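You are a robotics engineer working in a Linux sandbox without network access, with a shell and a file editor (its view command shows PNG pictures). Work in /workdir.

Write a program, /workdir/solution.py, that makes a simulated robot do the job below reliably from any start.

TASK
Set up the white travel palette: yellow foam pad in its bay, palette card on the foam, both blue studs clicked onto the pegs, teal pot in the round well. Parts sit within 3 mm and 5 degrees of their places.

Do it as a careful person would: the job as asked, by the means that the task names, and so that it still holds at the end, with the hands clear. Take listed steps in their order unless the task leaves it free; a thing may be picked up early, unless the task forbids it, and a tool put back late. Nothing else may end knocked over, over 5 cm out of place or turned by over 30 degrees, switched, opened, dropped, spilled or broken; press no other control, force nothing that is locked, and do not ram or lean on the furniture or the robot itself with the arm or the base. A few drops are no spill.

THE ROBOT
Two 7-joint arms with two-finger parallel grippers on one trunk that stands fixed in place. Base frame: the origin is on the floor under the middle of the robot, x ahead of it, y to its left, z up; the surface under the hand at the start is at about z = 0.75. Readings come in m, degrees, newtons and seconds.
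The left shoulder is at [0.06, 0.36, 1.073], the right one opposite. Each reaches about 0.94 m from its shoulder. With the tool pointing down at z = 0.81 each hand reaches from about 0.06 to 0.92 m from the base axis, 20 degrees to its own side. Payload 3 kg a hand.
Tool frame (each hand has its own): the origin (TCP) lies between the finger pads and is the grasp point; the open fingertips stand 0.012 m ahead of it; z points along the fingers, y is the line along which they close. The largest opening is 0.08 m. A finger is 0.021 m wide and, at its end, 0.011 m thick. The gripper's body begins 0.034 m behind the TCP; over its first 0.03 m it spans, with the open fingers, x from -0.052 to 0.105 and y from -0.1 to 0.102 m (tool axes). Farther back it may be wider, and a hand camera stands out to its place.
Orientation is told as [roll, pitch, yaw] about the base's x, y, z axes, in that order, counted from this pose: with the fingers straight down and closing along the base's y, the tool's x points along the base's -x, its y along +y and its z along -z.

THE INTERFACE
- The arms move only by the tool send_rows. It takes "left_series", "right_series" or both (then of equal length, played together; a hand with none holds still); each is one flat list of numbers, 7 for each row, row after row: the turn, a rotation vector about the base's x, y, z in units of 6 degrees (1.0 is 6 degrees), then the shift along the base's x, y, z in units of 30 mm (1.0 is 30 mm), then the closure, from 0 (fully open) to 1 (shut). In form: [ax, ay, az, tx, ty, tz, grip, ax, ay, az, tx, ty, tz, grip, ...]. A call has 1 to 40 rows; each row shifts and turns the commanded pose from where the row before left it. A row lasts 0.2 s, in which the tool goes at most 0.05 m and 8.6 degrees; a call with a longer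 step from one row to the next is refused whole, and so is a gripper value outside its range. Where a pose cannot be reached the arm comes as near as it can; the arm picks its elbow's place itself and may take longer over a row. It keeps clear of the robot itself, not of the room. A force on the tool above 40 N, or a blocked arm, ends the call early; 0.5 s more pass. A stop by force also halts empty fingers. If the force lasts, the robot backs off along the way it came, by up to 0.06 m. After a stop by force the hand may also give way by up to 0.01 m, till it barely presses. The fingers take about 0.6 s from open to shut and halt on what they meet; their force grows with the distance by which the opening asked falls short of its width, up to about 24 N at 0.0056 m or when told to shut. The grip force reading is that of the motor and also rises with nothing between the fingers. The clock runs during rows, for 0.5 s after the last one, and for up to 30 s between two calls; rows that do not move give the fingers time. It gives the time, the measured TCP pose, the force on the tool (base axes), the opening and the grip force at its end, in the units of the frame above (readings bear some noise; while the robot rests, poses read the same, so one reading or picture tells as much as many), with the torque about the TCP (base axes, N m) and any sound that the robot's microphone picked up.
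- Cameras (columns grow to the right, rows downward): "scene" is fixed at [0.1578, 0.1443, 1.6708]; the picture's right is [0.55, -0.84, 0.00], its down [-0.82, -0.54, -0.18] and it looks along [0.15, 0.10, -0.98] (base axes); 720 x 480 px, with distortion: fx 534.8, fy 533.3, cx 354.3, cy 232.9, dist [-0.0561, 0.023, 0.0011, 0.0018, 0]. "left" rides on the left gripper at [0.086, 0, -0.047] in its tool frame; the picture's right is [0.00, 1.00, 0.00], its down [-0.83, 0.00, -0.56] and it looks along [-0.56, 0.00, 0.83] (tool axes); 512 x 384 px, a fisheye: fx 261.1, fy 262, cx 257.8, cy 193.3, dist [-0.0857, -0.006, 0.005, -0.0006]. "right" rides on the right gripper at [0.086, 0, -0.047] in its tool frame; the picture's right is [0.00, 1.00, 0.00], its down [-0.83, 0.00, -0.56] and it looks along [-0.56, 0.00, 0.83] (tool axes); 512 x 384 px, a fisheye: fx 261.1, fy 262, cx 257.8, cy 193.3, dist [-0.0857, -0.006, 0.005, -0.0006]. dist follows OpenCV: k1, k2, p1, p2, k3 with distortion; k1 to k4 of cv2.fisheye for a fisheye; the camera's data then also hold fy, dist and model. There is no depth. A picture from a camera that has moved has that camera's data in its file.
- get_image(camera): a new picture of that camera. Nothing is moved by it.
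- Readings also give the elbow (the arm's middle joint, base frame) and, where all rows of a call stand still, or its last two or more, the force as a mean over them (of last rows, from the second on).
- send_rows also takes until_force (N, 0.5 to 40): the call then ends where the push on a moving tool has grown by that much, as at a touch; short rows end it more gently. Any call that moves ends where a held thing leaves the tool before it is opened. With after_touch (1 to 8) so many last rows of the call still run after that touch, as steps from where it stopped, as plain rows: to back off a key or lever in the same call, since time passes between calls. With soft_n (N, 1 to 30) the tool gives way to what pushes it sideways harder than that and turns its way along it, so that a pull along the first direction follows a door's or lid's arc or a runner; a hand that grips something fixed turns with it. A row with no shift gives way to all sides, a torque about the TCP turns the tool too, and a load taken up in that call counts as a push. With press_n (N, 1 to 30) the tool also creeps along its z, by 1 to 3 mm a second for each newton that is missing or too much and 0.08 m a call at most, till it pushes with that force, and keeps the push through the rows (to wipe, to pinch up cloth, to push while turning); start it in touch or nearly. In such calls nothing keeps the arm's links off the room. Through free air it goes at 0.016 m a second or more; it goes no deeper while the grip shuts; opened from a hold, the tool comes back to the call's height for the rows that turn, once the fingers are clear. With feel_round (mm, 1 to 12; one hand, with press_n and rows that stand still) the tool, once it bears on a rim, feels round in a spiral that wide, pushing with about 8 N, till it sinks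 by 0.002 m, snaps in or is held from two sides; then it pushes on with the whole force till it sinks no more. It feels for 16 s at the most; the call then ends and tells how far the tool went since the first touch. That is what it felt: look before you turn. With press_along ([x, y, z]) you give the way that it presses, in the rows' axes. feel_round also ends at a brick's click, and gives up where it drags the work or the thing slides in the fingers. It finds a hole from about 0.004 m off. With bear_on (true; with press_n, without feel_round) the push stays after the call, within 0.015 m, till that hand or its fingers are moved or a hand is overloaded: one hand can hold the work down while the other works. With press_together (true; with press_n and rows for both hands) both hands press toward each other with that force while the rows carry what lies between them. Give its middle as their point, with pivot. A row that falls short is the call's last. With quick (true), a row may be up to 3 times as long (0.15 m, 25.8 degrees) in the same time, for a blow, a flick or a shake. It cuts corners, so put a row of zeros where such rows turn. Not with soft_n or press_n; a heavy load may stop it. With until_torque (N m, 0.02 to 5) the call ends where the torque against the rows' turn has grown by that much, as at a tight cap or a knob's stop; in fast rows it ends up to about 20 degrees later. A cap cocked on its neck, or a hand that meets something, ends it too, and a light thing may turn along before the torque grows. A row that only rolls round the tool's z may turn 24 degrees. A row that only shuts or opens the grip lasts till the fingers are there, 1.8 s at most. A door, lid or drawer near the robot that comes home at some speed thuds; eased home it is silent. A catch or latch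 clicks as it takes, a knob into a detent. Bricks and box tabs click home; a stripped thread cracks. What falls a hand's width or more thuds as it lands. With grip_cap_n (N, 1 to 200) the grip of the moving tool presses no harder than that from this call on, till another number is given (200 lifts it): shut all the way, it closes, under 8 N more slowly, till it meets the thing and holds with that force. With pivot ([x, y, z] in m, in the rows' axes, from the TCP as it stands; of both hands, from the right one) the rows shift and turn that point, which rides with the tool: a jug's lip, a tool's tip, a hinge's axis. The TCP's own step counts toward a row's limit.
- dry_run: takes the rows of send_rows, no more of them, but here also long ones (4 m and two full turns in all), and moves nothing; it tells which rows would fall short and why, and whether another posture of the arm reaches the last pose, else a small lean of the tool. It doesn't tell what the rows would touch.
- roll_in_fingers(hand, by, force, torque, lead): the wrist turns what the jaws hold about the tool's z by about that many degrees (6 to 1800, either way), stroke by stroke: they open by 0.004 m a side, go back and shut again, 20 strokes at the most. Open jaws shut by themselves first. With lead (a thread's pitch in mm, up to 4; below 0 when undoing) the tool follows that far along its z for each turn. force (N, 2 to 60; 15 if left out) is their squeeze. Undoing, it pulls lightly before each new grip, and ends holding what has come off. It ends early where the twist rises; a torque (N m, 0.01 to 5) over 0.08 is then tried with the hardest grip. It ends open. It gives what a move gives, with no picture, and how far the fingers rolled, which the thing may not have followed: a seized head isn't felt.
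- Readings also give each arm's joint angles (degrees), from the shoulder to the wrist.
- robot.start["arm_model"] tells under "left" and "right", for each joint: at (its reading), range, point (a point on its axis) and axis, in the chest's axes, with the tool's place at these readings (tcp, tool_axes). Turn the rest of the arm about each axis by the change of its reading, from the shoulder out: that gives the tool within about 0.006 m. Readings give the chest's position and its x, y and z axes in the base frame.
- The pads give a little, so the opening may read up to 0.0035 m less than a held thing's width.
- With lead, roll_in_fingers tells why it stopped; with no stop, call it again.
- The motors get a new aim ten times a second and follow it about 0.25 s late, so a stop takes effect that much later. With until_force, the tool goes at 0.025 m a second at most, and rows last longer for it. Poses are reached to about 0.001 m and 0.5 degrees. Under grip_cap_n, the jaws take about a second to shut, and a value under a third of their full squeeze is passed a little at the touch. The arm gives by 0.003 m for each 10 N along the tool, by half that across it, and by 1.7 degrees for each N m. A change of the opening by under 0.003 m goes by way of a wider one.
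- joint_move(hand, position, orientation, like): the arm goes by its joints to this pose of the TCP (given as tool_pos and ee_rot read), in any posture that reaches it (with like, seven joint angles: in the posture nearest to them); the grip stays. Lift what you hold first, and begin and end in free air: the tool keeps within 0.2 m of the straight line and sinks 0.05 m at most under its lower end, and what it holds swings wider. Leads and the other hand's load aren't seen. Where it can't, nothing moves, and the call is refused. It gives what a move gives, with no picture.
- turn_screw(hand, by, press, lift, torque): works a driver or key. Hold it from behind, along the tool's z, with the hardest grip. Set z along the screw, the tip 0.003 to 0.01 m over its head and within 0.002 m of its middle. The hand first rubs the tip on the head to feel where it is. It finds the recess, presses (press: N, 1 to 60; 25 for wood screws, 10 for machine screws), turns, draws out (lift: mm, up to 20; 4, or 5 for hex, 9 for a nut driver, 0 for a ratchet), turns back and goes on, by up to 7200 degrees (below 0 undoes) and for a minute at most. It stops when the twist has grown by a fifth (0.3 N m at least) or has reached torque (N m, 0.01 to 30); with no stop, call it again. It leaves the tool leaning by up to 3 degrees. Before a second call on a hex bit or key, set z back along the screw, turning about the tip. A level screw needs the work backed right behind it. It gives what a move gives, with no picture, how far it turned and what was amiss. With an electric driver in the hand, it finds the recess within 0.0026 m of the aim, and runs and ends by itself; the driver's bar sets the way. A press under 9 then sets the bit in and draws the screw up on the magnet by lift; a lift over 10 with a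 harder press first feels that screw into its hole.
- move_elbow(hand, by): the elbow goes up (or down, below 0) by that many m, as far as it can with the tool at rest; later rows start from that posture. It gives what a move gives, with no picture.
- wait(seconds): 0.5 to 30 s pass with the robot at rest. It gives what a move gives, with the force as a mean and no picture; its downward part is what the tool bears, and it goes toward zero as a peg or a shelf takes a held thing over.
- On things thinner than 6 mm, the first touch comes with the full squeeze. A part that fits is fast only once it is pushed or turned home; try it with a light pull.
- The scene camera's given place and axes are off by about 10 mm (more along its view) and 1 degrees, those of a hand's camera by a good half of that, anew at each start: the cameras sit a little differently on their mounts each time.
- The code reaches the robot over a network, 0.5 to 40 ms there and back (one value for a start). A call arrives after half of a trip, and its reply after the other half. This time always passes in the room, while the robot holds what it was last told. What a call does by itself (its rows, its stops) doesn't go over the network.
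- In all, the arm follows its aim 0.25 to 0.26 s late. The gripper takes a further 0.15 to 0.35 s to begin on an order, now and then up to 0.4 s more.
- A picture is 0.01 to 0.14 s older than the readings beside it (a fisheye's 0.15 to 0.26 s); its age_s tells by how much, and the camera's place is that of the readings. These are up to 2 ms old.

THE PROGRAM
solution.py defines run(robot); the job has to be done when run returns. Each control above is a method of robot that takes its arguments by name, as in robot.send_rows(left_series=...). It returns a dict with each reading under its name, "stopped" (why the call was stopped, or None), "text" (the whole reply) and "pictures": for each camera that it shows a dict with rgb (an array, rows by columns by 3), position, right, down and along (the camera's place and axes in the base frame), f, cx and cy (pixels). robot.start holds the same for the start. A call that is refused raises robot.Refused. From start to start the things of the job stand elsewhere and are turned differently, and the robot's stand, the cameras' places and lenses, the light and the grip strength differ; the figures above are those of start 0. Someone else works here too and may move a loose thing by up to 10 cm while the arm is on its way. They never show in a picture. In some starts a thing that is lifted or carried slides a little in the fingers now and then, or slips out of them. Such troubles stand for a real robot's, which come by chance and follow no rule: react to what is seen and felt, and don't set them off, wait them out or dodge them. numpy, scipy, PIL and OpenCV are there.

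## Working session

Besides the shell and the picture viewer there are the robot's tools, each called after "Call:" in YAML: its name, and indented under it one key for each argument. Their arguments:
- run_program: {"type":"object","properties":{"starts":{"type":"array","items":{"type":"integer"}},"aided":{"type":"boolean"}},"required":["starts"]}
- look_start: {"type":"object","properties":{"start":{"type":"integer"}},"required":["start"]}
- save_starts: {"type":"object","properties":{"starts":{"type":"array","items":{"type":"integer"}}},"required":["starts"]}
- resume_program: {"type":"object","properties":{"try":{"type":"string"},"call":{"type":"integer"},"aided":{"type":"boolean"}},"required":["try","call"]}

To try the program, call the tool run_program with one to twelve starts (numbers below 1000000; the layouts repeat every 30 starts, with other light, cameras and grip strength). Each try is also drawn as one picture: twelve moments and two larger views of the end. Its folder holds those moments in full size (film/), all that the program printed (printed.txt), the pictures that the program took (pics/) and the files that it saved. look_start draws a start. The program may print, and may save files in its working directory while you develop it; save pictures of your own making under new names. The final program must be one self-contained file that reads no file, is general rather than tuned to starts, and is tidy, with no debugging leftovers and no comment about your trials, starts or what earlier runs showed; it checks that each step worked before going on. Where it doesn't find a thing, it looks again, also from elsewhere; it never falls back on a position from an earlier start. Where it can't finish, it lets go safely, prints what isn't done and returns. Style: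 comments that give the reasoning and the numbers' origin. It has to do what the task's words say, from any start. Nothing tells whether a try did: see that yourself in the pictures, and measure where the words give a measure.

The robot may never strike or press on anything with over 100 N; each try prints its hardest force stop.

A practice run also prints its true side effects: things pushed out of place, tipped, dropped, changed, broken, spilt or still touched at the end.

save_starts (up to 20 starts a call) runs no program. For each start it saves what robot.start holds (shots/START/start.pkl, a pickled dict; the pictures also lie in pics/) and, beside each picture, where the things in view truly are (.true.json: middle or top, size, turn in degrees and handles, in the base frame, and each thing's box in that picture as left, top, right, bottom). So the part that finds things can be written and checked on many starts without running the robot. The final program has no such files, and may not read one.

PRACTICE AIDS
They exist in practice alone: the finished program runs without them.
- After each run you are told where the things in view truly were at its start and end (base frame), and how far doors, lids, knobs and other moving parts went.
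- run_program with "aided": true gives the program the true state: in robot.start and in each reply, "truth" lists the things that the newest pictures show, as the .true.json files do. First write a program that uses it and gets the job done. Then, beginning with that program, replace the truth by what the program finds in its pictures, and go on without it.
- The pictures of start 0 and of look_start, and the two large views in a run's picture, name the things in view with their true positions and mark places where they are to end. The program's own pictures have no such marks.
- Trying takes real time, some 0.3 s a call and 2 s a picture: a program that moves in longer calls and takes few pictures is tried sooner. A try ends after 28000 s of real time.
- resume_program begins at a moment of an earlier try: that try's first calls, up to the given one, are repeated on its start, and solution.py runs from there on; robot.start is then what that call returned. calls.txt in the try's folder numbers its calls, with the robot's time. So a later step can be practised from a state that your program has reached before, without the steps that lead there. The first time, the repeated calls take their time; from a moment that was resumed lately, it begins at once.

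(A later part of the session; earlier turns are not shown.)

```bash
cd /workdir && cat src/30_bench.py
```

```text
# ---------------------------------------------------------------- the bench

class Stuck(Exception):
    """The job cannot go on."""


class Lost(Exception):
    """A thing is not where it was thought to be, on the bench or in the fingers."""


# Freedoms for the fit: likely errors of a first guess, as three shifts (mm) and three turns.
LYING = (15, 15, 10, 15, 12, 15)        # a sheet may lean on anything
STANDING = (8, 8, 6, 12, 12, 0)
ON_BENCH = (15, 15, 0, 0, 0, 10)
FREEDOM = {FOAM: LYING, CARD: LYING, STUD: STANDING, POT: STANDING, REST: ON_BENCH, LID: ON_BENCH}
HALF_TURN = np.array([0, 0, 0, 0, 0, np.pi])
WHOLE = len(PALETTE.outline[0])         # the evidence for a palette whose whole outline shows
MOUNT = (8, 8, 12, 1, 1, 1)             # how far the camera may sit from its given place
# Clutter may pass for two sides of a sheet, 0.6 of its outline. The fine edges of the pot and the rest,
# and the lid's faint ones, show only in part, but clutter hardly has their colours.
LEAST_MATCH = {FOAM: 0.65, CARD: 0.7, STUD: 0.6, POT: 0.42, REST: 0.5, LID: 0.35}


def sure(thing):
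    """A tumbled pot shows mostly its wall, whose reflections break up the outline."""
    return thing.match >= (0.3 if thing.kind is POT and thing.tilt > 25 else LEAST_MATCH[thing.kind])


class Bench:
    """Finds the things on the bench, and keeps what is known of them."""

    def __init__(self, arm, eye):
        self.arm, self.eye = arm, eye
        self.level = BENCH
        self.palette = None
        self.things = []                # all but the palette and what is seated in it
        self.seated = []                # names of the seats that are filled
        self.askew = None               # the card's offset, while it lies on the foam but not in the bay
        self.bare = self.hull = None    # masks of the grid: the bare bench, and all of its top
        self.span = None                # least and greatest x and y at which things were seen to lie
        self.relief = 0 * GRID[..., 2]  # heights of the models on the cutting mat

    def views(self, wishes, slant=23.0):
        """A picture for each (target, yaw counted from the arm's bearing, distance)."""
        arm, views = self.arm, []
        arm.reset_elbow()
        for target, yaw, distance in wishes:
            pose = viewpoint(target, bearing(target - SHOULDER) + yaw, distance, slant)
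            before = arm.aim_p, arm.aim_R
            if pose and not arm.travel(*pose) and arm.stopped:
                arm.travel(*before)     # something is in the way
            elif pose:
                views.append(self.eye.look())
        if not views:
            raise Lost("no view is in reach")
        return views

    def in_turn(self, wishes):
        """Begin at the end that needs less turning of the wrist."""
        now = twist(self.arm.p, self.arm.R)
        return wishes if abs(wishes[0][1] - now) < abs(wishes[-1][1] - now) else wishes[::-1]

    def likeness(self, place, yaw, around, within):
        """The thing most like the palette that a view of that place shows near `around`, or None.
        For so wide a view the wrist stands as high as the wall shelf, so it keeps well short of
        where that would be if the bench stood right before the robot."""
        try:
            views = self.views([(np.array([min(place[0], 0.66), place[1], self.level]), yaw, 0.33)])
        except Lost:
            return None
        shares = np.fmax(*(plan(views, colour, self.level + PALETTE.height) for colour in ("white", "yellow")))
        # Its height is left free, as the camera's mount may not be known yet.
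        fits = [fit(guess, views, (15, 15, 15, 0, 0, 8)) for guess in candidates(PALETTE, shares, self.level)]
        fits = [t for t in fits if abs(t.p[2] - self.level) < 0.03 and np.linalg.norm((t.p - around) * FLAT) < within]
        return max((t for t in fits if t.evidence > 0.4 * WHOLE), key=lambda t: t.evidence, default=None)

    def find_palette(self, last=None):
        """Look over the bench from one place after another, or from all sides round where the
        palette last was. Seen aslant, white drawer fronts have its shape too, so a likeness
        counts only if a second view, aimed right at it, agrees. The search goes on till that
        shows more than three sides; if a sheet lies across the palette, the best has to do."""
        if last is None:
            wishes = product((0, -90), ((0.55, 0.2), (0.4, 0.25), (0.66, 0.1), (0.55, 0.5), (0.5, -0.1)))
            region = SHOULDER, 0.78     # as far as the upright hand reaches
        else:
            wishes = product((0, -90, -170), [last])
            region = last, 0.16         # a shove is 10 cm at most
        best = None
        for yaw, place in wishes:
            found = self.likeness(place, yaw, *region)
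            found = found and self.likeness(found.p, yaw - 20, found.p, 0.04)
            if found and (best is None or found.evidence > best.evidence):
                best = found
            if best and best.evidence > 0.77 * WHOLE:
                break
        if best is None:
            raise Stuck("the palette is not to be seen")
        return Thing(PALETTE, best.p * FLAT + self.level * UP, best.R)

    def calibrate(self):
        """Fit the palette and the camera's mount together, then feel for the bench's height.

        The views differ in yaw, aim and distance; without that, errors of the mount would
        pass for a shifted or turned palette."""
        for _ in range(3):
            given = self.eye.mount
            guess = self.find_palette()
            close = self.views([(guess.at([u, 0, 0.01]), yaw, distance) for u, yaw, distance in
                                ((0.03, 70, 0.15), (-0.04, 0, 0.13), (0, -80, 0.19), (0.04, -170, 0.13))])
            self.palette = fit(guess, close, ON_BENCH, (24, 24, 12, 6, 3), mount_freedom=MOUNT)
            wide = self.overview(0.1)
            self.palette = fit(self.palette, close + wide, ON_BENCH, (6, 3, 3), mount_freedom=MOUNT)
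            if self.palette.match > 0.85:
                break
            self.eye.mount = given      # it was moved between the views, or it is not the palette
        else:
            raise Stuck("the camera cannot be calibrated on the palette")
        self.eye.balance(close + wide, self.palette.at(oblong(0.26, 0.13, 40)[0]))
        self.orient_palette(close)
        self.survey(wide, close)

        change = self.feel_bench()
        self.level += change
        for thing in self.things + [self.palette]:
            thing.p[2] += change
        self.palette = fit(self.palette, close + wide, ON_BENCH, (12, 6, 3, 3), mount_freedom=MOUNT)

    def feel_bench(self):
        """How far the bench is above its supposed height. Something may have been put on the
        chosen place meanwhile, so an unexpected reading is checked at other places."""
        heights = []
        for spot in islice(self.free_spots(STUD), 3):
            heights.append(self.feel(spot.p, self.easiest(spot)))
            if abs(heights[-1]) < 2 * MM:
                break
            self.bare &= spot.top(GRID, 0.04) < 0
        if not heights:
            raise Stuck("there is no bare place to feel the bench")
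        return min(heights, key=abs)

    def orient_palette(self, views):
        """Its outline is the same either way round; the well's edge tells the ends apart."""
        def well_match(palette):
            well = Thing(WELL, palette.at([WELL_X, 0, PALETTE.height]))
            return fit(well, views, (0.5, 0.5, 0, 0, 0, 0), (3,)).match

        self.palette = max(self.palette, self.palette.moved(HALF_TURN), key=well_match)

    def overview(self, ahead):
        """Three places along the bench, each seen from both sides, since the lamp's glare
        blinds one of the two."""
        targets = [self.palette.p + [ahead, y, 0] for y in (-0.18, 0.05, 0.28)]
        wishes = [(t, -170, 0.32) for t in targets] + [(t + [0.04, 0, 0], 0, 0.32) for t in targets[::-1]]
        return self.views(self.in_turn(wishes), slant=20)

    def survey(self, wide, close):
        """Find all the things anew: in the overview, or else in the close views of the palette."""
        self.bare = plan(wide, "bare", self.level + 0.01) > 0.4
        # The bench top is the hull of its largest bare patch; the floor is wood like the rest.
        patches = cv2.findContours(np.uint8(grown(self.bare, -5 * MM)), cv2.RETR_EXTERNAL, cv2.CHAIN_APPROX_SIMPLE)[0]
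        hull = cv2.convexHull(max(patches, key=cv2.contourArea))
        self.hull = cv2.fillConvexPoly(np.zeros(self.bare.shape, np.uint8), hull, 1) > 0
        lids = [t for t in self.things if t.kind is LID]
        self.things = []
        # The work area reaches 0.28 m behind the palette, and a shove adds 0.1 m. Farther back
        # there is pale clutter, and things tall enough for the arm to meet.
        in_reach = grown(self.hull, 0.05) & (radius(GRID) < 0.92) & (GRID[..., 0] < self.palette.p[0] + 0.38)
        for kind, count in ((FOAM, 1), (CARD, 1), (STUD, 2), (POT, 1)):
            sources = [(wide, 0.0, in_reach), (close, 7 * MM, self.palette.top(GRID, 0.06) > 0)]
            if kind is CARD and self.seated:    # dropped onto the foam, it shows well only from close by
                sources.reverse()
            for source in sources:
                self.find(kind, count, *source)
            if not self.known(FOAM) and kind is FOAM:
                self.find_bleached_foam(wide, in_reach)
        self.find(REST, 1, wide, 0.0, grown(self.hull, 5 * MM))
        lids += candidates(LID, self.shares(LID, wide, 0.0), self.level)
        lids = [fit(guess, wide, ON_BENCH, (16, 12, 8, 5), self.things) for guess in lids]
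        self.things += sorted(filter(sure, lids), key=lambda t: t.match)[-1:]
        self.map_mat(wide)
        outlines = np.vstack([t.at(t.kind.outline[0]) for t in self.everything()])[:, :2]
        self.span = outlines.min(axis=0), outlines.max(axis=0)

    def find_bleached_foam(self, wide, region):
        """In strong glare the foam is as white as the card in all of the overview. From close by,
        where the hand shades it, it is yellow again. If only a patch is, the foam is the white
        sheet that holds all of that patch; a card under it holds just a part."""
        foams, seen = [], []
        for guess in candidates(CARD, np.where(region, self.shares(CARD, wide, 0.0), 0), self.level):
            sheet = self.locate(Thing(CARD, guess.p + FOAM.height * UP, guess.R), wide)
            if sheet.match > 0.45:
                close = self.close_views(sheet)
                self.find(FOAM, 1, close, 0.0, region)
                if self.known(FOAM):
                    return
                foams.append(fit(Thing(FOAM, sheet.at(-FOAM.height * UP), sheet.R), wide + close, LYING, (6, 3, 3)))
                seen += close

        def held(foam):                 # a patch under a fifth of the foam, or 200 cells, counts for less
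            yellow = plan(seen, FOAM.colour, foam.middle[2]) > 0.5
            return np.sum(yellow[foam.top(GRID, 5 * MM) > 0]) / max(np.sum(yellow[foam.top(GRID, 0.03) > 0]), 200)

        self.things += sorted((t for t in foams if sure(t) and held(t) > 0.85), key=held)[-1:]

    def shares(self, kind, views, base):
        """The plan of a kind's colour, for one that lies about `base` above the bench."""
        height = self.level + base + (POT.height if kind is POT else 0.01)
        shares = plan(views, kind.colour, height)
        if kind is CARD:
            # White tells nothing on the palette, except where it hides the foam in the bay.
            shares[self.palette.top(GRID, 4 * MM) > 0] = np.nan
            for foam in self.parts(FOAM, seated=True):
                bay = foam.top(GRID, -2 * MM) > 0
                shares[bay] = 1 - plan(views, FOAM.colour, foam.middle[2])[bay]
        if kind is REST:                # its rails are narrow, unlike the wood of floor and shelves
            shares[grown(grown(shares > 0.5, -18 * MM), 25 * MM)] = 0
        if kind in (CARD, REST, LID):
            for sheet in self.parts(FOAM) + self.parts(CARD):
                shares[sheet.top(GRID, 3 * MM) > 0] = np.nan
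        return shares

    def find(self, kind, count, views, base, region):
        """Add the best things of the kind that the views show in the region, till all are known."""
        if len(self.known(kind)) >= count:
            return
        found = []
        for guess in candidates(kind, np.where(region, self.shares(kind, views, base), 0), self.level):
            if kind is not REST:
                guess = self.rested(guess, [self.palette] + self.seated_parts())
            if kind in (FOAM, CARD):
                guess.p[2] = max(guess.p[2], self.level + 5 * MM)
            reaches = (20, 12, 6, 3, 3) if kind in (FOAM, CARD) or base else (8, 5, 3)
            found.append(self.locate(guess, views, reaches))
        if kind.is_round and sum(map(sure, found)) + len(self.known(kind)) < count:
            found = [t if sure(t) else fit_tumbled(t, views, self.screens(t)) for t in found]
        # Slid along its length till its end is out of sight, a card still matches well.
        for thing in sorted(filter(sure, found), key=lambda t: -t.evidence if kind is CARD else -t.match):
            # Under glare the foam looks like the card, so nothing may be found twice.
            top = thing.at(UP * kind.height)
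            twice = any(np.linalg.norm(t.at(UP * t.kind.height) - top) < (20 if t.kind is kind else 3) * MM
                        for t in self.known(kind) + self.parts(FOAM))
            if not twice and len(self.known(kind)) < count and -5 * MM < thing.middle[2] - self.level < 0.05:
                self.things.append(thing)

    def locate(self, guess, views, reaches=(20, 12, 6, 3, 3)):
        """Fit a loose thing. Of a card on the palette just two edges may show, too few to hold
        a free fit, so that is also tried as lying flat on the rim."""
        screens = self.screens(guess)
        fits = [fit(guess, views, FREEDOM[guess.kind], reaches, screens)]
        if guess.kind is CARD and self.palette.top(guess.p) > 0:
            flat = Thing(CARD, guess.p * FLAT + (self.level + PALETTE.height) * UP, turn(UP, bearing(guess.R[:, 0])))
            fits.append(fit(flat, views, (6, 6, 0, 0, 0, 4), (10, 6, 3, 3), screens))
        return max(fits, key=lambda t: t.evidence)

    def map_mat(self, views):
        """Whatever else is not green on the cutting mat is a model. Those on its front half
        are up to 37 mm tall, those behind up to 72 mm."""
        green = plan(views, MAT.colour, self.level + 0.01)
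        for mat in candidates(MAT, green, self.level)[:1]:
            models = (mat.top(GRID, -12 * MM) > 0) & ~(green > 0.3)
            for thing in self.things + [self.palette]:
                models &= thing.top(GRID, 8 * MM) < 0
            models = grown(grown(models, -5 * MM), 15 * MM)
            self.relief = models * np.where(GRID[..., 0] > mat.p[0], 75 * MM, 40 * MM)
            self.things.append(mat)

    def parts(self, kind, seated=False):
        return [t for t in (self.seated_parts() if seated else self.things) if t.kind is kind]

    def known(self, kind):
        return self.parts(kind) + self.parts(kind, seated=True)

    def screens(self, thing):
        """What may hide the thing's edges."""
        kinds = (FOAM, CARD, STUD, POT, REST, PALETTE) if thing.kind.is_round else (FOAM, CARD)
        things = self.things + [self.palette] + self.parts(STUD, seated=True)
        backdrop = [Thing(BACKDROP, self.palette.p, self.palette.R)] if thing.kind is CARD else []
        return [t for t in things if t.kind in kinds and t is not thing] + backdrop

    def seat(self, name):
        """The part as it belongs in that seat."""
        return Thing(*SEATS[name]).carried_by(self.palette)

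    def seated_parts(self):
        return [self.seat(name) for name in self.seated]

    def palette_stays(self, view):
        """Whether a view from close by still shows white within the palette's outline and darker
        bench outside it. That tells a shove of 1 cm, but it is no measurement."""
        points, normals = PALETTE.outline
        far = np.sum((self.palette.local(view.place) - points) * normals, axis=1) < 0
        inner = self.palette.at(points - 4 * MM * normals + UP * PALETTE.height)
        outer = self.palette.at(points + 7 * MM * normals + np.outer(far, UP * PALETTE.height))
        seen = True
        for ring in (inner, outer):
            seen &= view.shows(ring, view.project(ring))
            for stud in self.parts(STUD, seated=True):
                seen &= ~stud.hides(view.place, ring)
        step = sample(view.layer("white"), view.project(inner)) - sample(view.layer("white"), view.project(outer))
        sides = [seen & (normals @ along(yaw) > 0.5) for yaw in (0, 90, 180, 270)]
        return not any(np.sum(side & (step < 0.15)) > max(np.sum(side) / 3, 2) for side in sides)

    def follow_palette(self):
        """Measure anew where the palette is; gives the views. Its long sides, 0.62 of the outline,
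        still match after a shove along them, so less than 0.75 counts only after a search."""
        for least in (0.75, 0.55, 0.55):
            views = self.views(self.in_turn([(self.palette.at([u, 0, 0.01]), yaw, 0.16)
                                             for u, yaw in ((0.02, 50), (-0.02, -50), (0, -170))]))
            found = fit(self.palette, views, ON_BENCH, (12, 6, 3, 3), self.things + self.seated_parts())
            if found.match > least:
                self.palette = found
                return views
            old, self.palette = self.palette, self.find_palette(self.palette.p)
            if old.R[:, 0] @ self.palette.R[:, 0] < 0:      # a shove does not turn it half round
                self.palette = self.palette.moved(HALF_TURN)
        raise Stuck("the palette cannot be made out")

    def inspect(self):
        """Look where the palette is now and which parts are seated in it; gives the views."""
        views = self.follow_palette()
        popped, self.arm.popped = self.arm.popped, False
        yellow, offset = fit_cover(self.seat("card on the foam"), views)
        offset = offset if len(self.seated) == 1 else None

        def filled(name):
            seat, was = self.seat(name), name in self.seated
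            if seat.kind is FOAM:       # sunk in the bay, it shows less of its outline, but stays as it is
                return was or (yellow > 0.3 and self.sits(seat, views, 0.5) and self.is_home(seat))
            if seat.kind is CARD and was:
                return yellow < 0.3
            if seat.kind is CARD:       # it has about 2 mm of play each way; a degree moves its corners by 1 mm
                return offset is not None and abs(offset[0]) < 1.5 and abs(offset[1]) + abs(offset[2]) < 2.2
            if was and not popped:      # it only has to be there still, and others may now hide some of it
                return self.sits(seat, views, LEAST_MATCH[seat.kind] * 2 / 3)
            return self.sits(seat, views, LEAST_MATCH[seat.kind]) and self.is_home(seat)

        self.seated = list(filter(filled, SEATS))
        self.askew = None if self.parts(CARD, seated=True) else offset
        for part in self.seated_parts():
            self.things = [t for t in self.things if t.kind is not part.kind or np.linalg.norm(t.p - part.p) > 0.015]
        return views

    def sits(self, seat, views, least):
        """Whether the part shows in that seat, with at least that match. The task allows 3 mm
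        and 5 degrees; the pictures are good to 0.5 mm and 1 degree."""
        part = fit(seat, views, (3, 3, 2, 2, 2, 3) if seat.kind is FOAM else (2, 2, 2, 0, 0, 0), (6, 3, 3))
        error = part.inside(seat)
        in_place = np.linalg.norm(error.p * FLAT) < 2.5 * MM and abs(bearing(error.R[:, 0])) < 4 and error.p[2] < 4 * MM
        return in_place and part.match >= least

    def is_home(self, part):
        """Heights show poorly, so they are felt, to 0.5 mm. With an edge on the rim, the foam's
        middle stands 3.2 mm too high. A stud pops off at a pull of just 3 N, as when the fingers
        let go of it, and then stands 1 mm high; the touch is firm enough to click it on again."""
        force = {FOAM: 3, STUD: 8}.get(part.kind)
        return not force or abs(self.feel(part.at(UP * part.kind.height), self.easiest(part), force)) < MM

    def feel(self, point, R, force=3):
        """Touch down with the fingertips at the point; how far above it they met something.
        They come from above the tallest loose thing, at 6 mm a second, as the bench is hard."""
        arm = self.arm
        arm.jaws(4 * MM)
        arm.travel(point * FLAT + (self.level + POT.height + TIP + 0.012) * UP, R)
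        arm.touch(point + (TIP - 0.02) * UP - arm.p, force, step=1.2 * MM)
        height = arm.p[2] - TIP - point[2]
        arm.rise(0.04)
        arm.jaws(OPEN)
        return height

    def close_views(self, thing):
        return self.views(self.in_turn([(thing.middle, yaw, 0.15) for yaw in (50, -70, -180)]))

    def close_up(self, thing):
        """The thing as three close views show it now."""
        self.things.remove(thing)
        views = self.close_views(thing)
        screens, supports = self.screens(thing), self.everything()
        found = self.locate(thing, views)
        if thing.kind is FOAM and not sure(found):          # in glare, the shadow's edge misleads a wide search
            found = self.locate(thing, views, (6, 3, 3))
        if thing.kind is STUD or (thing.kind is POT and (found.match < 0.6 or found.tilt > 25)):
            found = fit_tumbled(found if sure(found) else thing, views, screens)
        if found.tilt < 40:
            # What it rests on gives its height and slope better than the pictures do, if they agree.
            resting = self.rested(found, supports)
            check = fit(resting, views, (3, 3, 2, 0, 0, 0 if thing.kind.is_round else 2), (6, 3, 3), screens)
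            rise = check.inside(resting).p[2]
            if check.match > found.match - 0.08 and abs(rise) < 2.2 * MM:
                found = Thing(thing.kind, check.at(-rise * UP), check.R, check.match)
        if not sure(found):
            raise Lost
        self.things.append(found)
        return found

    def rested(self, thing, supports):
        """The thing at the same place, lying on the supports: on that face of their convex
        hull which is under its middle."""
        kind = thing.kind
        points = lattice(kind.length, kind.width, 1.5 * MM)
        points = points[kind.covers(points[:, 0], points[:, 1], 0.01 * MM)] @ thing.R.T
        points[:, 2] = self.top(thing.p + points, supports)
        faces = ConvexHull(np.vstack([points, -UP])).equations
        *normal, offset = min(faces[faces[:, 2] > 0.2], key=lambda face: -face[3] / face[2])
        tip = Rot.align_vectors([normal], [thing.R[:, 2]])[0].as_matrix()
        return Thing(kind, thing.p * FLAT - offset / normal[2] * UP, tip @ thing.R, thing.match)

    def everything(self, but=None):
        return [t for t in self.things + [self.palette] + self.seated_parts() if t is not but]

    def top(self, points, things, margin=0.0):
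        """The height of the bench, or of the things on it, at the points."""
        return np.maximum(np.max([t.top(points, margin) for t in things], axis=0), self.level)

    def clearance(self, points, but=None, margin=1.5 * MM):
        """How far the lowest of the points (last axis but one) is above all that is known."""
        top = np.maximum(self.top(points, self.everything(but), margin), self.level + self.relief[cell_of(points)])
        return np.min(points[..., 2] - top, axis=-1)

    def amid(self, points):
        """Whether the points lie within the span of the things, and so cannot be off the bench's edge."""
        return np.all((points[..., :2] > self.span[0]) & (points[..., :2] < self.span[1]))

    def easiest(self, spot):
        """Upright tool axes that close across the spot, the way round that suits the wrist."""
        middle = bearing(spot.p - SHOULDER) - 45
        return upright(middle + wrap(bearing(spot.R[:, 0]) - middle, 180))

    def free_spots(self, kind):
        """Bare places in easy reach with room for such a part and the fingers beside it,
        the nearest to the palette first."""
        part = lattice(kind.length + 0.03, kind.width + 0.03, 4 * MM)
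        hand = hand_points(kind.width + 0.024, kind.width)
        cells = GRID[::6, ::6][self.bare[::6, ::6]] + self.level * UP
        cells = cells[(radius(cells) > 0.34) & (radius(cells) < 0.765)]
        for cell in sorted(cells, key=lambda c: np.linalg.norm(c - self.palette.p)):
            for yaw in (90, 0, 60, 120, 30, 150):
                spot = Thing(kind, cell, turn(UP, yaw))
                room = np.vstack([spot.at(part), Thing(None, cell + TIP * UP, self.easiest(spot)).at(hand)])
                floor = room[room[:, 2] < self.level + MM]
                is_bare = np.mean(self.bare[cell_of(floor)]) > 0.97 and self.amid(floor)
                if is_bare and self.clearance(room, margin=4 * MM) > -0.1 * MM:
                    yield spot
                    break
```

```bash
cd /workdir && cat src/20_sight.py
```

```text
# ---------------------------------------------------------------- shapes

def oblong(length, width, count=14):
    """Points round a rectangle, and their outward normals."""
    points, normals = [], []
    for n, across, reach in (((0, 1), length, width), ((0, -1), length, width),
                             ((1, 0), width, length), ((-1, 0), width, length)):
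        steps = np.linspace(-0.44, 0.44, round(count * np.sqrt(across / width)))
        points += [(n[0] * reach / 2 + n[1] * s * across, n[1] * reach / 2 + n[0] * s * across, 0) for s in steps]
        normals += [(*n, 0)] * len(steps)
    return np.array(points, float), np.array(normals, float)


def circle(diameter, count=40):
    normals = np.array([along(a) for a in np.arange(count) * 360 / count])
    return normals * diameter / 2, normals


def lattice(length, width, spacing):
    """Points that cover a rectangle out to its edges."""
    x, y = np.meshgrid(*(np.linspace(-s / 2, s / 2, int(np.ceil(s / spacing)) + 1) for s in (length, width)))
    return np.c_[x.ravel(), y.ravel(), 0 * x.ravel()]


def crossing(eye, points, height):
    """Where the rays from the eye to the points reach that height: x, y and the share of the way."""
    share = (height - eye[2]) / np.minimum(points[..., 2] - eye[2], -1e-6)
    return (*(eye[k] + share * (points[..., k] - eye[k]) for k in (0, 1)), share)


class Kind:
    """An upright box or cylinder of one colour; its frame lies in the middle of its underside."""

    def __init__(self, name, colour, length, width, height, is_round=False):
        self.name, self.colour, self.is_round = name, colour, is_round
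        self.length, self.width, self.height = length * MM, width * MM, height * MM
        self.outline = circle(self.width) if is_round else oblong(self.length, self.width)

    def covers(self, x, y, margin=0.0):
        if self.is_round:
            return np.hypot(x, y) < self.width / 2 + margin
        return (abs(x) < self.length / 2 + margin) & (abs(y) < self.width / 2 + margin)

    def top(self, x, y, margin):
        """Its height as an obstacle."""
        return np.where(self.covers(x, y, margin), self.height, -np.inf)

    def hides(self, eye, points):
        """Whether it lies between the eye and the points."""
        hidden = False
        for height in np.linspace(self.height, 0, 4 if self.is_round else 1):
            x, y, share = crossing(eye, points, height)
            hidden = hidden | ((share < 1) & self.covers(x, y, 3 * MM))
        return hidden

    def edges(self, eye):
        """Colours that end at an edge, its points, its normals and, unless it is level, its
        direction, as seen from `eye`. Under the lamp a box's sides look as dark as the
        bench, so it ends at its top."""
        points, normals = self.outline
        yield (self.colour,), points + UP * self.height, normals


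class Palette(Kind):
    def top(self, x, y, margin):
        top = super().top(x, y, margin)
        top = np.where(BAY.covers(x - BAY_X, y, -margin), BAY_FLOOR, top)
        top = np.where(WELL.covers(x - WELL_X, y, -margin), WELL_FLOOR, top)
        return np.where(np.min([np.hypot(x - u, y) for u in PEG_X], axis=0) < 3 * MM + margin, PEG_TOP, top)


class Backdrop(Kind):
    def hides(self, eye, points):
        """The palette as it hides the card's edges: white on white has none, whether the card
        lies before or behind it. Over the foam in the bay they show, short of the dark gap round it."""
        x, y, _ = crossing(eye, points, self.height)
        white = self.covers(x, y, 2 * MM) | self.covers(*crossing(eye, points, 0)[:2], 2 * MM)
        return white & ~BAY.covers(x - BAY_X, y, -2.5 * MM)


class Well(Kind):
    def edges(self, eye):
        """A hole: the light side of its edge is the outer one."""
        points, normals = self.outline
        yield ("white",), points, -normals


class Foam(Kind):
    def edges(self, eye):
        """Under the lamp its side may look light or dark, so a side in view counts only from close
        by, in the hand's shadow, where it is yellow down to its foot. Glare may turn the top white."""
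        points, normals = self.outline
        far = np.sum((eye - points) * normals, axis=1) < 0.015 * eye[2]
        yield ("yellow", "white"), points[far] + UP * self.height, normals[far]
        if eye[2] < 0.11:
            yield ("yellow",), points[~far] + UP * MM, normals[~far]    # the edge is rounded by 1 mm


class Card(Kind):
    def edges(self, eye):
        """In glare the foam is hardly darker than a card that lies on it, but still yellower."""
        points, normals = self.outline
        yield ("white", "not yellow"), points + UP * self.height, normals


class Cup(Kind):
    """A cylinder with an opening in one end, in any attitude."""

    def __init__(self, name, colours, width, height, inset, bore, open_end):
        super().__init__(name, colours[0], width, width, height, True)
        self.colours, self.inset, self.bore, self.open_end = colours, inset * MM, bore * MM, open_end

    def edges(self, eye):
        """Its outline: the rims where just one of their two faces is in view, and the wall
        between them. Rounded rims make it look smaller by the inset."""
        points, normals = circle(self.width - 2 * self.inset)
        eye = eye - UP * self.height / 2
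        wall = np.sum((eye - points) * normals, axis=1) > 0
        for end in (-1, 1):
            edge = wall != (end * eye[2] > self.height / 2)
            rim = points + UP * (self.height + end * (self.height - self.inset)) / 2
            yield self.colours, rim[edge], normals[edge] + end * UP
        heights = np.linspace(0, self.height, int(self.height * np.sin(np.radians(slope(unit(eye)))) / 0.002))[1:-1]
        for flank in np.flatnonzero(wall != np.roll(wall, 1)):
            yield self.colours, points[flank] + np.outer(heights, UP), normals[flank] + 0 * heights[:, None], UP
        if self.open_end * unit(eye - self.open_end * UP * self.height / 2)[2] > 0.15:
            points, normals = circle(self.bore, int(self.bore / MM) + 10)
            yield ("light", "dark"), points + UP * self.height * (self.open_end > 0), -normals


class Pot(Kind):
    def edges(self, eye):
        """While it stands, its glossy wall mirrors the bench, and only the lip shows clean edges."""
        points, normals = self.outline
        far = normals @ unit(eye) < 0.1
        yield ("teal",), points[far] + UP * self.height, normals[far]
        yield ("white",), points - 2.6 * MM * normals + UP * self.height, -normals


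class Rest(Kind):
    """The wooden pad rest: two rails 8 mm wide, 72 mm apart, and a bar between them."""

    def covers(self, x, y, margin=0.0):
        rail = abs(abs(y) - 36 * MM) < 4 * MM + margin
        return super().covers(x, y, margin) & (rail | (abs(x) < 8 * MM + margin))

    def edges(self, eye):
        points, normals = oblong(self.length, 8 * MM, 4)
        for side in (-1, 1):
            rail = points + [0, side * 36 * MM, self.height]
            far = np.sum((eye - rail) * normals, axis=1) < 0
            yield ("wood",), rail[far], normals[far]


class Lid(Kind):
    def top(self, x, y, margin):
        """A tray with a 3 mm floor and wall; its faint colour places it only to about 2 mm."""
        margin += 2 * MM
        return np.where(self.covers(x, y, -3 * MM - margin), 3 * MM, super().top(x, y, margin))


# Sizes in mm, measured in calibrated close views; the palette's heights also by touch.
PALETTE = Palette("palette", "white", 204, 74, 14.5)
BACKDROP = Backdrop("palette", "white", 204, 74, 14.5)
BAY = Kind("bay", "white", 118, 57.4, 0)
WELL = Well("well", "white", 34.6, 34.6, 0, True)
FOAM = Foam("foam pad", "yellow", 115, 55, 6)
CARD = Card("card", "white", 114, 54, 0.6)
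STUD = Cup("stud", ("blue",), 24, 14, inset=0.55, bore=6.6, open_end=-1)
POT = Pot("pot", "teal", 32, 32, 30, True)
TUMBLED_POT = Cup("pot", ("teal", "dark"), 32, 30, inset=0.5, bore=26.8, open_end=1)
REST = Rest("pad rest", "wood", 124, 80, 14)
LID = Lid("lid", "olive", 308, 212, 12)
MAT = Kind("cutting mat", "green", 270, 200, 3)

# In the palette's frame, whose x points toward the well; SEATS tells where each part's underside belongs.
BAY_X, WELL_X, PEG_X = -22.2 * MM, 78.8 * MM, (-86.2 * MM, 41.8 * MM)
BAY_FLOOR, WELL_FLOOR, PEG_TOP = 8 * MM, 6 * MM, 23 * MM
SEATS = {
    "foam pad in its bay": (FOAM, (BAY_X, 0, BAY_FLOOR)),
    "card on the foam": (CARD, (BAY_X, 0, BAY_FLOOR + FOAM.height)),
    "stud on the outer peg": (STUD, (PEG_X[0], 0, 15 * MM)),
    "stud on the inner peg": (STUD, (PEG_X[1], 0, 15 * MM)),
    "pot in the well": (POT, (WELL_X, 0, WELL_FLOOR)),
}


class Thing:
    """A kind at a pose, or without a kind, a bare pose. `match` is the share of its outline that
    the pictures bore out; `evidence` also grows with how much of it was in sight."""

    def __init__(self, kind, p, R=np.eye(3), match=0.0):
        self.kind, self.p, self.R = kind, np.array(p, float), R
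        self.match, self.evidence = match, 0.0

    def at(self, points):
        return np.asarray(points) @ self.R.T + self.p

    def local(self, points):
        return (points - self.p) @ self.R

    def moved(self, change):
        """Shifted (m) and turned (radians) in its own frame."""
        return Thing(self.kind, self.at(change[:3]), self.R @ Rot.from_rotvec(change[3:6]).as_matrix())

    def upside_down(self):
        return self.moved([0, 0, self.kind.height, np.pi, 0, 0])

    def inside(self, frame):
        """The same thing, given in another thing's frame."""
        return Thing(self.kind, frame.local(self.p), frame.R.T @ self.R, self.match)

    def carried_by(self, frame):
        """The reverse of `inside`."""
        return Thing(self.kind, frame.at(self.p), frame.R @ self.R, self.match)

    def top(self, points, margin=0.0):
        """The height of its top over or under the points; -inf beside it."""
        if self.kind.is_round and self.tilt > 25:           # tumbled: the drum that encloses it
            reach = np.hypot(self.kind.width, self.kind.height) / 2
            rise = (self.kind.height * abs(self.R[2, 2]) + self.kind.width * np.hypot(*self.R[2, :2])) / 2
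            over = np.linalg.norm((points - self.middle) * FLAT, axis=-1) < reach + margin
            return np.where(over, self.middle[2] + rise, -np.inf)
        local = self.local(points)
        rise = (self.kind.height - local[..., 2]) / max(self.R[2, 2], 0.3)
        x, y, _ = np.moveaxis(local + rise[..., None] * self.R[2], -1, 0)
        return points[..., 2] + rise + self.kind.top(x, y, margin) - self.kind.height

    def hides(self, eye, points):
        return self.kind.hides(self.local(eye), self.local(points))

    @property
    def tilt(self):
        return np.degrees(np.arccos(np.clip(self.R[2, 2], -1, 1)))

    @property
    def middle(self):
        return self.at(UP * self.kind.height / 2)


# ---------------------------------------------------------------- pictures

class Eye:
    """The hand camera: its lens, and its mount in the tool frame."""

    def __init__(self, robot, arm):
        self.robot, self.arm = robot, arm
        picture = robot.start["pictures"]["left"]
        self.focal = np.array([picture["f"], picture["fy"]])
        self.centre = np.array([picture["cx"], picture["cy"]])
        self.lens = np.r_[picture["dist"][::-1], 1.0]
        axes = Rot.from_matrix(np.array([picture[k] for k in ("right", "down", "along")]).T).as_matrix()
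        self.mount = Thing(None, (picture["position"] - arm.p) @ arm.R, arm.R.T @ axes)
        self.cast = np.zeros(2)     # log green/red and green/blue of the bare bench

    def look(self):
        return View(self, self.robot.get_image(camera="left")["pictures"]["left"]["rgb"])

    def balance(self, views, bare):
        """Take the colour cast from points on the bench."""
        pixels = [view.project(bare) for view in views]
        r, g, b = np.log(np.vstack([sample(view.rgb, px[None])[0, view.shows(bare, px)]
                                    for view, px in zip(views, pixels)]) + 8).T
        self.cast = np.median([g - r, g - b], axis=1)


class View:
    """A picture with the tool pose that it was taken from."""

    def __init__(self, eye, rgb):
        self.eye, self.rgb = eye, rgb.astype(np.float32)
        self.tool, self.opening = Thing(None, eye.arm.p, eye.arm.R), eye.arm.width
        self.load = eye.arm.held and eye.arm.held.carried_by(self.tool)
        self.layers, self.grids = {}, {}

    @property
    def place(self):
        return self.tool.at(self.eye.mount.p)

    def project(self, points, mount=None):
        c = (mount or self.eye.mount).local(self.tool.local(points))
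        r = np.hypot(c[..., 0], c[..., 1]) + 1e-12
        angle = np.minimum(np.arctan2(r, c[..., 2]), 1.5)
        bent = angle * np.polyval(self.eye.lens, angle ** 2)
        return c[..., :2] * (bent / r)[..., None] * self.eye.focal + self.eye.centre

    def shows(self, points, pixels):
        """Whether points lie in the lens's circle and are not behind the fingers or their load."""
        off_axis = np.linalg.norm((pixels - self.eye.centre) / self.eye.focal, axis=-1)
        ray = self.tool.local(points) - self.eye.mount.p
        share = (self.eye.mount.p[0] - FINGER / 2) / np.maximum(-ray[..., 0], 1e-6)
        _, y, z = np.moveaxis(self.eye.mount.p + share[..., None] * ray, -1, 0)
        between = (abs(y) < self.opening / 2 - 0.5 * MM) & (z > -20 * MM)
        shown = (off_axis < 0.95) & (pixels[..., 1] > 4) & ((share > 1) | (z > TIP + 2 * MM) | between)
        return shown & ~self.load.hides(self.place, points) if self.load else shown

    def grid(self, height):
        """The pixels of the grid's cells at that height, and which of them are well in view."""
        if height not in self.grids:
            points = GRID + height * UP
            pixels = self.project(points)
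            self.grids[height] = pixels, self.shows(points, pixels) & (unit(self.place - points)[..., 2] > 0.45)
        return self.grids[height]

    def layer(self, colour):
        """How surely each pixel has that colour."""
        if colour not in self.layers:
            logs = np.log(cv2.GaussianBlur(self.rgb, (0, 0), 2 if colour in ("olive", "bare") else 0.8) + 8)
            self.layers[colour] = np.float32(colour_share(colour, *logs.transpose(2, 0, 1), self.eye.cast))
        return self.layers[colour]


def ramp(x, zero, one):
    return np.clip((x - zero) / (one - zero), 0, 1)


def colour_share(colour, r, g, b, cast):
    """Colours from the logarithms of the channels, whose differences hold in shadow too.

    Measured (green, yellow) against the bench: stud (0.8, -0.33), pot (0.75, 0),
    cutting mat (0.57, 0.14), lid (0.08, 0), wood (-0.06, 0.21), foam (0, 0.65)."""
    green, yellow = g - r - cast[0], g - b - cast[1]
    if colour == "white":
        return np.minimum(np.minimum(r, g), b) / 0.8
    if colour in ("light", "dark"):
        return g / (0.8 if colour == "light" else -0.8)
    if colour == "yellow":
        # Glare clips the foam, which undoes the cast; this mix is blind to warm light and wood.
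        return ramp(g - b + 1.5 * np.minimum(g - r, 0), 0.08, 0.3) * ramp(g - r, 0.25, 0.12)
    if colour == "not yellow":
        return (b - g) / 0.25
    if colour == "blue":
        return ramp(green, 0.08, 0.35) * ramp(-yellow - 0.15 * green, 0, 0.08)
    if colour == "teal":
        return ramp(green, 0.1, 0.35) * ramp(abs(yellow + 0.05 * green) - 0.12 * green, 0.05, 0)
    if colour == "wood":
        return ramp(yellow, 0.05, 0.15) * ramp(yellow + 2 * green, 0.4, 0.25)
    if colour == "bare":
        return ramp(abs(yellow + 1.5 * green), 0.12, 0.06) * ramp(yellow, 0.15, 0.07)
    if colour == "olive":
        return ramp(yellow + 1.5 * green, 0.03, 0.1) * ramp(np.hypot(green, yellow), 0.3, 0.2)
    return ramp(green, 0.2, 0.35) * ramp(yellow, -0.1, 0)


def sample(image, pixels):
    maps = np.float32(pixels).reshape(len(pixels), -1, 2)
    values = cv2.remap(image, maps, None, cv2.INTER_LINEAR, borderMode=cv2.BORDER_REPLICATE)
    return values.reshape(pixels.shape[:-1] + image.shape[2:])


def find_edges(thing, view, reach, others):
    """Search `reach` pixels to either side of the thing's outline for the step in its colour.

    Gives the outline's points, the pixels found for them, the outward directions there, and
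    how many points were in sight."""
    found, in_sight = [], 0
    spacing = max(reach / 12, 0.25)
    offsets = np.arange(-reach - 12 * spacing, reach + 12.1 * spacing, spacing)
    for colours, points, normals, *course in thing.kind.edges(thing.local(view.place)):
        if len(points) == 0:
            continue
        pixels, ahead, beyond = (view.project(thing.at(points + 1e-4 * step))
                                 for step in (0, course[0] if course else np.cross(UP, normals), normals))
        tangent = unit(ahead - pixels)
        outward = tangent[:, ::-1] * [1, -1]
        zoom = np.sum(outward * (beyond - pixels), axis=1)[:, None] / 1e-4
        outward *= np.sign(zoom)
        searched = thing.at(points[:, None] + normals[:, None] * (offsets / (abs(zoom) + 1))[..., None])
        free = np.ones(searched.shape[:2], bool)
        for other in others:
            free &= ~other.hides(view.place, searched)
        lines = (pixels[:, None, None] + outward[:, None, None] * offsets[:, None, None]
                 + tangent[:, None, None] * [[-1], [0], [1]])
        profiles = np.array([sample(view.layer(c), lines).mean(axis=2) for c in colours[:1 if reach > 6 else 2]])
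        span = 6 if reach <= 3 else 3
        strength = fall = np.max(np.roll(profiles, span, axis=2) - np.roll(profiles, -span, axis=2), axis=0)
        if reach <= 3:
            # At the last, the raw channels place the edge: blur leaves their steepest point where it is.
            rise = gaussian_filter1d(sample(view.rgb, lines).mean(axis=2), 3, axis=1, order=1)
            strength = np.linalg.norm(rise, axis=2) * ramp(fall, 0.1, 0.25)
        best = 12 + np.argmax((strength * free * np.exp(-0.2 * (offsets / reach) ** 2))[:, 12:-12], axis=1)
        seen = view.shows(thing.at(points), pixels) & free[:, len(offsets) // 2]
        good = seen & (fall[np.arange(len(best)), best] > 0.25) & (abs(offsets[best]) < reach - spacing / 2)
        burnt_out = sample(view.rgb, lines[:, 6:-6, 1]).min(axis=(1, 2)) > 225
        in_sight += np.sum(good | (seen & ~burnt_out))
        found.append((points[good], (pixels + outward * offsets[best, None])[good], outward[good]))
    return (*map(np.concatenate, zip(*found)), in_sight)


def fit(thing, views, freedom, reaches=(20, 12, 6, 3, 3), others=(), mount_freedom=(0,) * 6):
    """Move the thing till its outline lies on the edges in all the views.

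    A freedom is the likely size of a change (3 shifts in mm, 3 turns in degrees, in the
    thing's own frame); 0 holds that one fixed. `others` are things that may hide it.
    The camera's mount can be fitted along with it."""
    eye = views[0].eye
    to_si = np.repeat([MM, np.radians(1)], 3)
    scale = np.r_[freedom * to_si, mount_freedom * to_si, 0.4]  # last: pixels by which edges bloom
    free = np.flatnonzero(scale)
    start, mount, x = thing, eye.mount, np.zeros(len(free))

    def unpack(x):
        change = np.zeros(13)
        change[free] = x * scale[free]
        return start.moved(change), mount.moved(change[6:]), change[12]

    def misses(x):
        thing, mount, bloom = unpack(x)
        return np.concatenate([np.sum((view.project(thing.at(points), mount) - pixels) * outward, axis=1) + bloom
                               for view, (points, pixels, outward, _) in zip(views, edges)])

    for reach in reaches:
        edges = [find_edges(thing, view, reach, others) for view in views]
        for noise in reach * np.array([0.8, 0.4, 0.2, 0.15]):
            # Gauss-Newton, with Cauchy weights against the edges of other things.
            miss = misses(x)
            slopes = np.array([misses(x + step) - miss for step in np.eye(len(x)) * 1e-4]) * 1e4
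            weighted = slopes / (noise ** 2 + miss ** 2)
            x = x - np.linalg.solve(weighted @ slopes.T + np.eye(len(x)), weighted @ miss + x)
        thing, eye.mount, _ = unpack(x)
    # A thing that is mostly out of sight does not count as seen.
    hits, in_sight = np.sum(abs(misses(x)) < 1.2), sum(e[3] for e in edges)
    thing.match = hits / max(in_sight, 0.6 * len(thing.kind.outline[0]))
    thing.evidence = hits - (in_sight - hits) / 3
    return thing


def fit_tumbled(guess, views, others):
    """Fit a round part whatever way it lies, from a first guess at each of 13 directions of its
    axis. The outline is the same either way up, so its opening has to tell the ends apart."""
    kind = TUMBLED_POT if guess.kind is POT else guess.kind
    attitudes = [turn(along(yaw), tilt) for tilt, span in ((0, 1), (45, 360), (90, 180)) for yaw in range(0, span, 45)]
    guesses = [Thing(kind, guess.middle - R[:, 2] * kind.height / 2, R) for R in attitudes]
    fits = [fit(t, views, (8, 8, 8, 25, 25, 0), (16, 8, 4, 3), others) for t in guesses]
    fits += [fit(t.upside_down(), views, (2, 2, 2, 5, 5, 0), (4, 3), others) for t in fits]
    best = max(fits, key=lambda t: t.evidence)
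    return Thing(guess.kind, best.p, best.R, best.match)


def fit_cover(seat, views):
    """White on white, a card on the palette shows few edges, but the foam that it leaves bare tells
    where it lies, to 0.5 mm. Gives the share of the foam that is bare and, if that is little and
    a card explains it, how far the card is from its seat (x and y in mm, yaw)."""
    points = lattice(BAY.length - MM, BAY.width - MM, 0.7 * MM)
    bare = ramp(np.max([sample(v.layer("yellow"), v.project(seat.at(points))) for v in views], axis=0), 0.3, 0.7)
    on_foam = FOAM.covers(points[:, 0], points[:, 1], -1.5 * MM)    # wherever in the bay that lies

    def misses(offset):
        x, y, _ = abs((points - [*offset[:2] * MM, 0]) @ turn(UP, offset[2])).T
        miss = ramp(np.maximum(x - CARD.length / 2, y - CARD.width / 2), -0.7 * MM, 0.7 * MM) - bare
        return np.r_[np.where(on_foam, miss, np.minimum(miss, 0)), 0.3 * offset]

    share = np.mean(bare[on_foam])
    found = share < 0.3 and least_squares(misses, np.zeros(3), max_nfev=60)
    return share, found.x if found and np.mean(found.fun ** 2) < 0.03 else None


# All that the arm can reach, from above.
CELL = 2.5 * MM
GRID = np.stack(np.meshgrid(np.arange(0.1, 1.2, CELL), np.arange(-0.4, 0.9, CELL), 0.0, indexing="ij"), -1)[:, :, 0]


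def cell_of(points):
    """The index of the points' cells in the grid."""
    index = np.clip(np.round((points - GRID[0, 0])[..., :2] / CELL), 0, np.array(GRID.shape[:2]) - 1)
    return tuple(np.moveaxis(index.astype(int), -1, 0))


def grown(mask, distance):
    """A mask of the grid, widened all round by that distance, or shrunk if that is negative."""
    size = 2 * round(abs(distance) / CELL) + 1
    disc = cv2.getStructuringElement(cv2.MORPH_ELLIPSE, (size, size))
    return (cv2.dilate if distance > 0 else cv2.erode)(np.uint8(mask), disc) > 0


def stands_out(lightness, seen):
    """Exposure varies, so this asks whether a cell is much lighter than the bench within 6 cm."""
    lit = np.where(seen, cv2.blur(lightness, (3, 3)), np.float32(99))
    return ramp(lightness - cv2.morphologyEx(lit, cv2.MORPH_OPEN, np.ones((49, 49))), 0.3, 0.8)


def plan(views, colour, height):
    """The colour's share in each cell of the grid at that height; NaN where fewer than two
    views show it. The median over the views removes glare and what stands at another height.
    Glare may bleach the foam in most views, so for yellow the best one counts; there, the
    cream card reaches 0.2."""
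    stack = []
    for view in views:
        pixels, seen = view.grid(height)
        share = sample(view.layer(colour), pixels)
        if colour == "white":           # in green too: in their weakest channel, coloured things are very dark
            share = np.minimum(stands_out(share, seen), stands_out(sample(view.layer("light"), pixels), seen))
        stack.append(np.where(seen, share, np.nan))
    count = np.sum(~np.isnan(stack), axis=0)
    median = np.take_along_axis(np.sort(stack, axis=0), np.where(count > 2, count // 2, 0)[None], 0)[0]
    share = ramp(np.fmax.reduce(stack), 0.3, 0.7) if colour == "yellow" else median
    return np.where(count >= min(2, len(views)), share, np.nan)


def candidates(kind, shares, bench):
    """Poses, best first, at which the kind's footprint has its colour and the surround has not."""
    stride, surround = (2, 0.03) if kind.width > 0.1 else (1, 0.012)
    shares, cell = np.float32(np.nan_to_num(shares - 0.5))[::stride, ::stride], CELL * stride
    reach = np.ceil((np.hypot(kind.length, kind.width) / 2 + 1.5 * surround) / cell)
    x, y = np.mgrid[-reach:reach + 1, -reach:reach + 1] * cell
    best, best_yaw = np.zeros_like(shares), np.zeros_like(shares)
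    for yaw in [0] if kind.is_round else np.arange(0, 180, 0.8 / kind.length):
        c, s, _ = along(yaw)
        inside = kind.covers(c * x + s * y, c * y - s * x)
        ring = kind.covers(c * x + s * y, c * y - s * x, surround) & ~inside
        score = cv2.filter2D(shares, -1, np.float32(inside / inside.sum() - ring / ring.sum()))
        best_yaw[score > best] = yaw
        best = np.maximum(best, score)
    things = []
    while len(things) < 4 and best.max() > 0.28:
        peak = np.unravel_index(best.argmax(), best.shape)
        things.append(Thing(kind, GRID[::stride, ::stride][peak] + bench * UP, turn(UP, best_yaw[peak]), best[peak]))
        cv2.circle(best, (int(peak[1]), int(peak[0])), int(0.7 * kind.width / cell), 0, -1)
    return things
```

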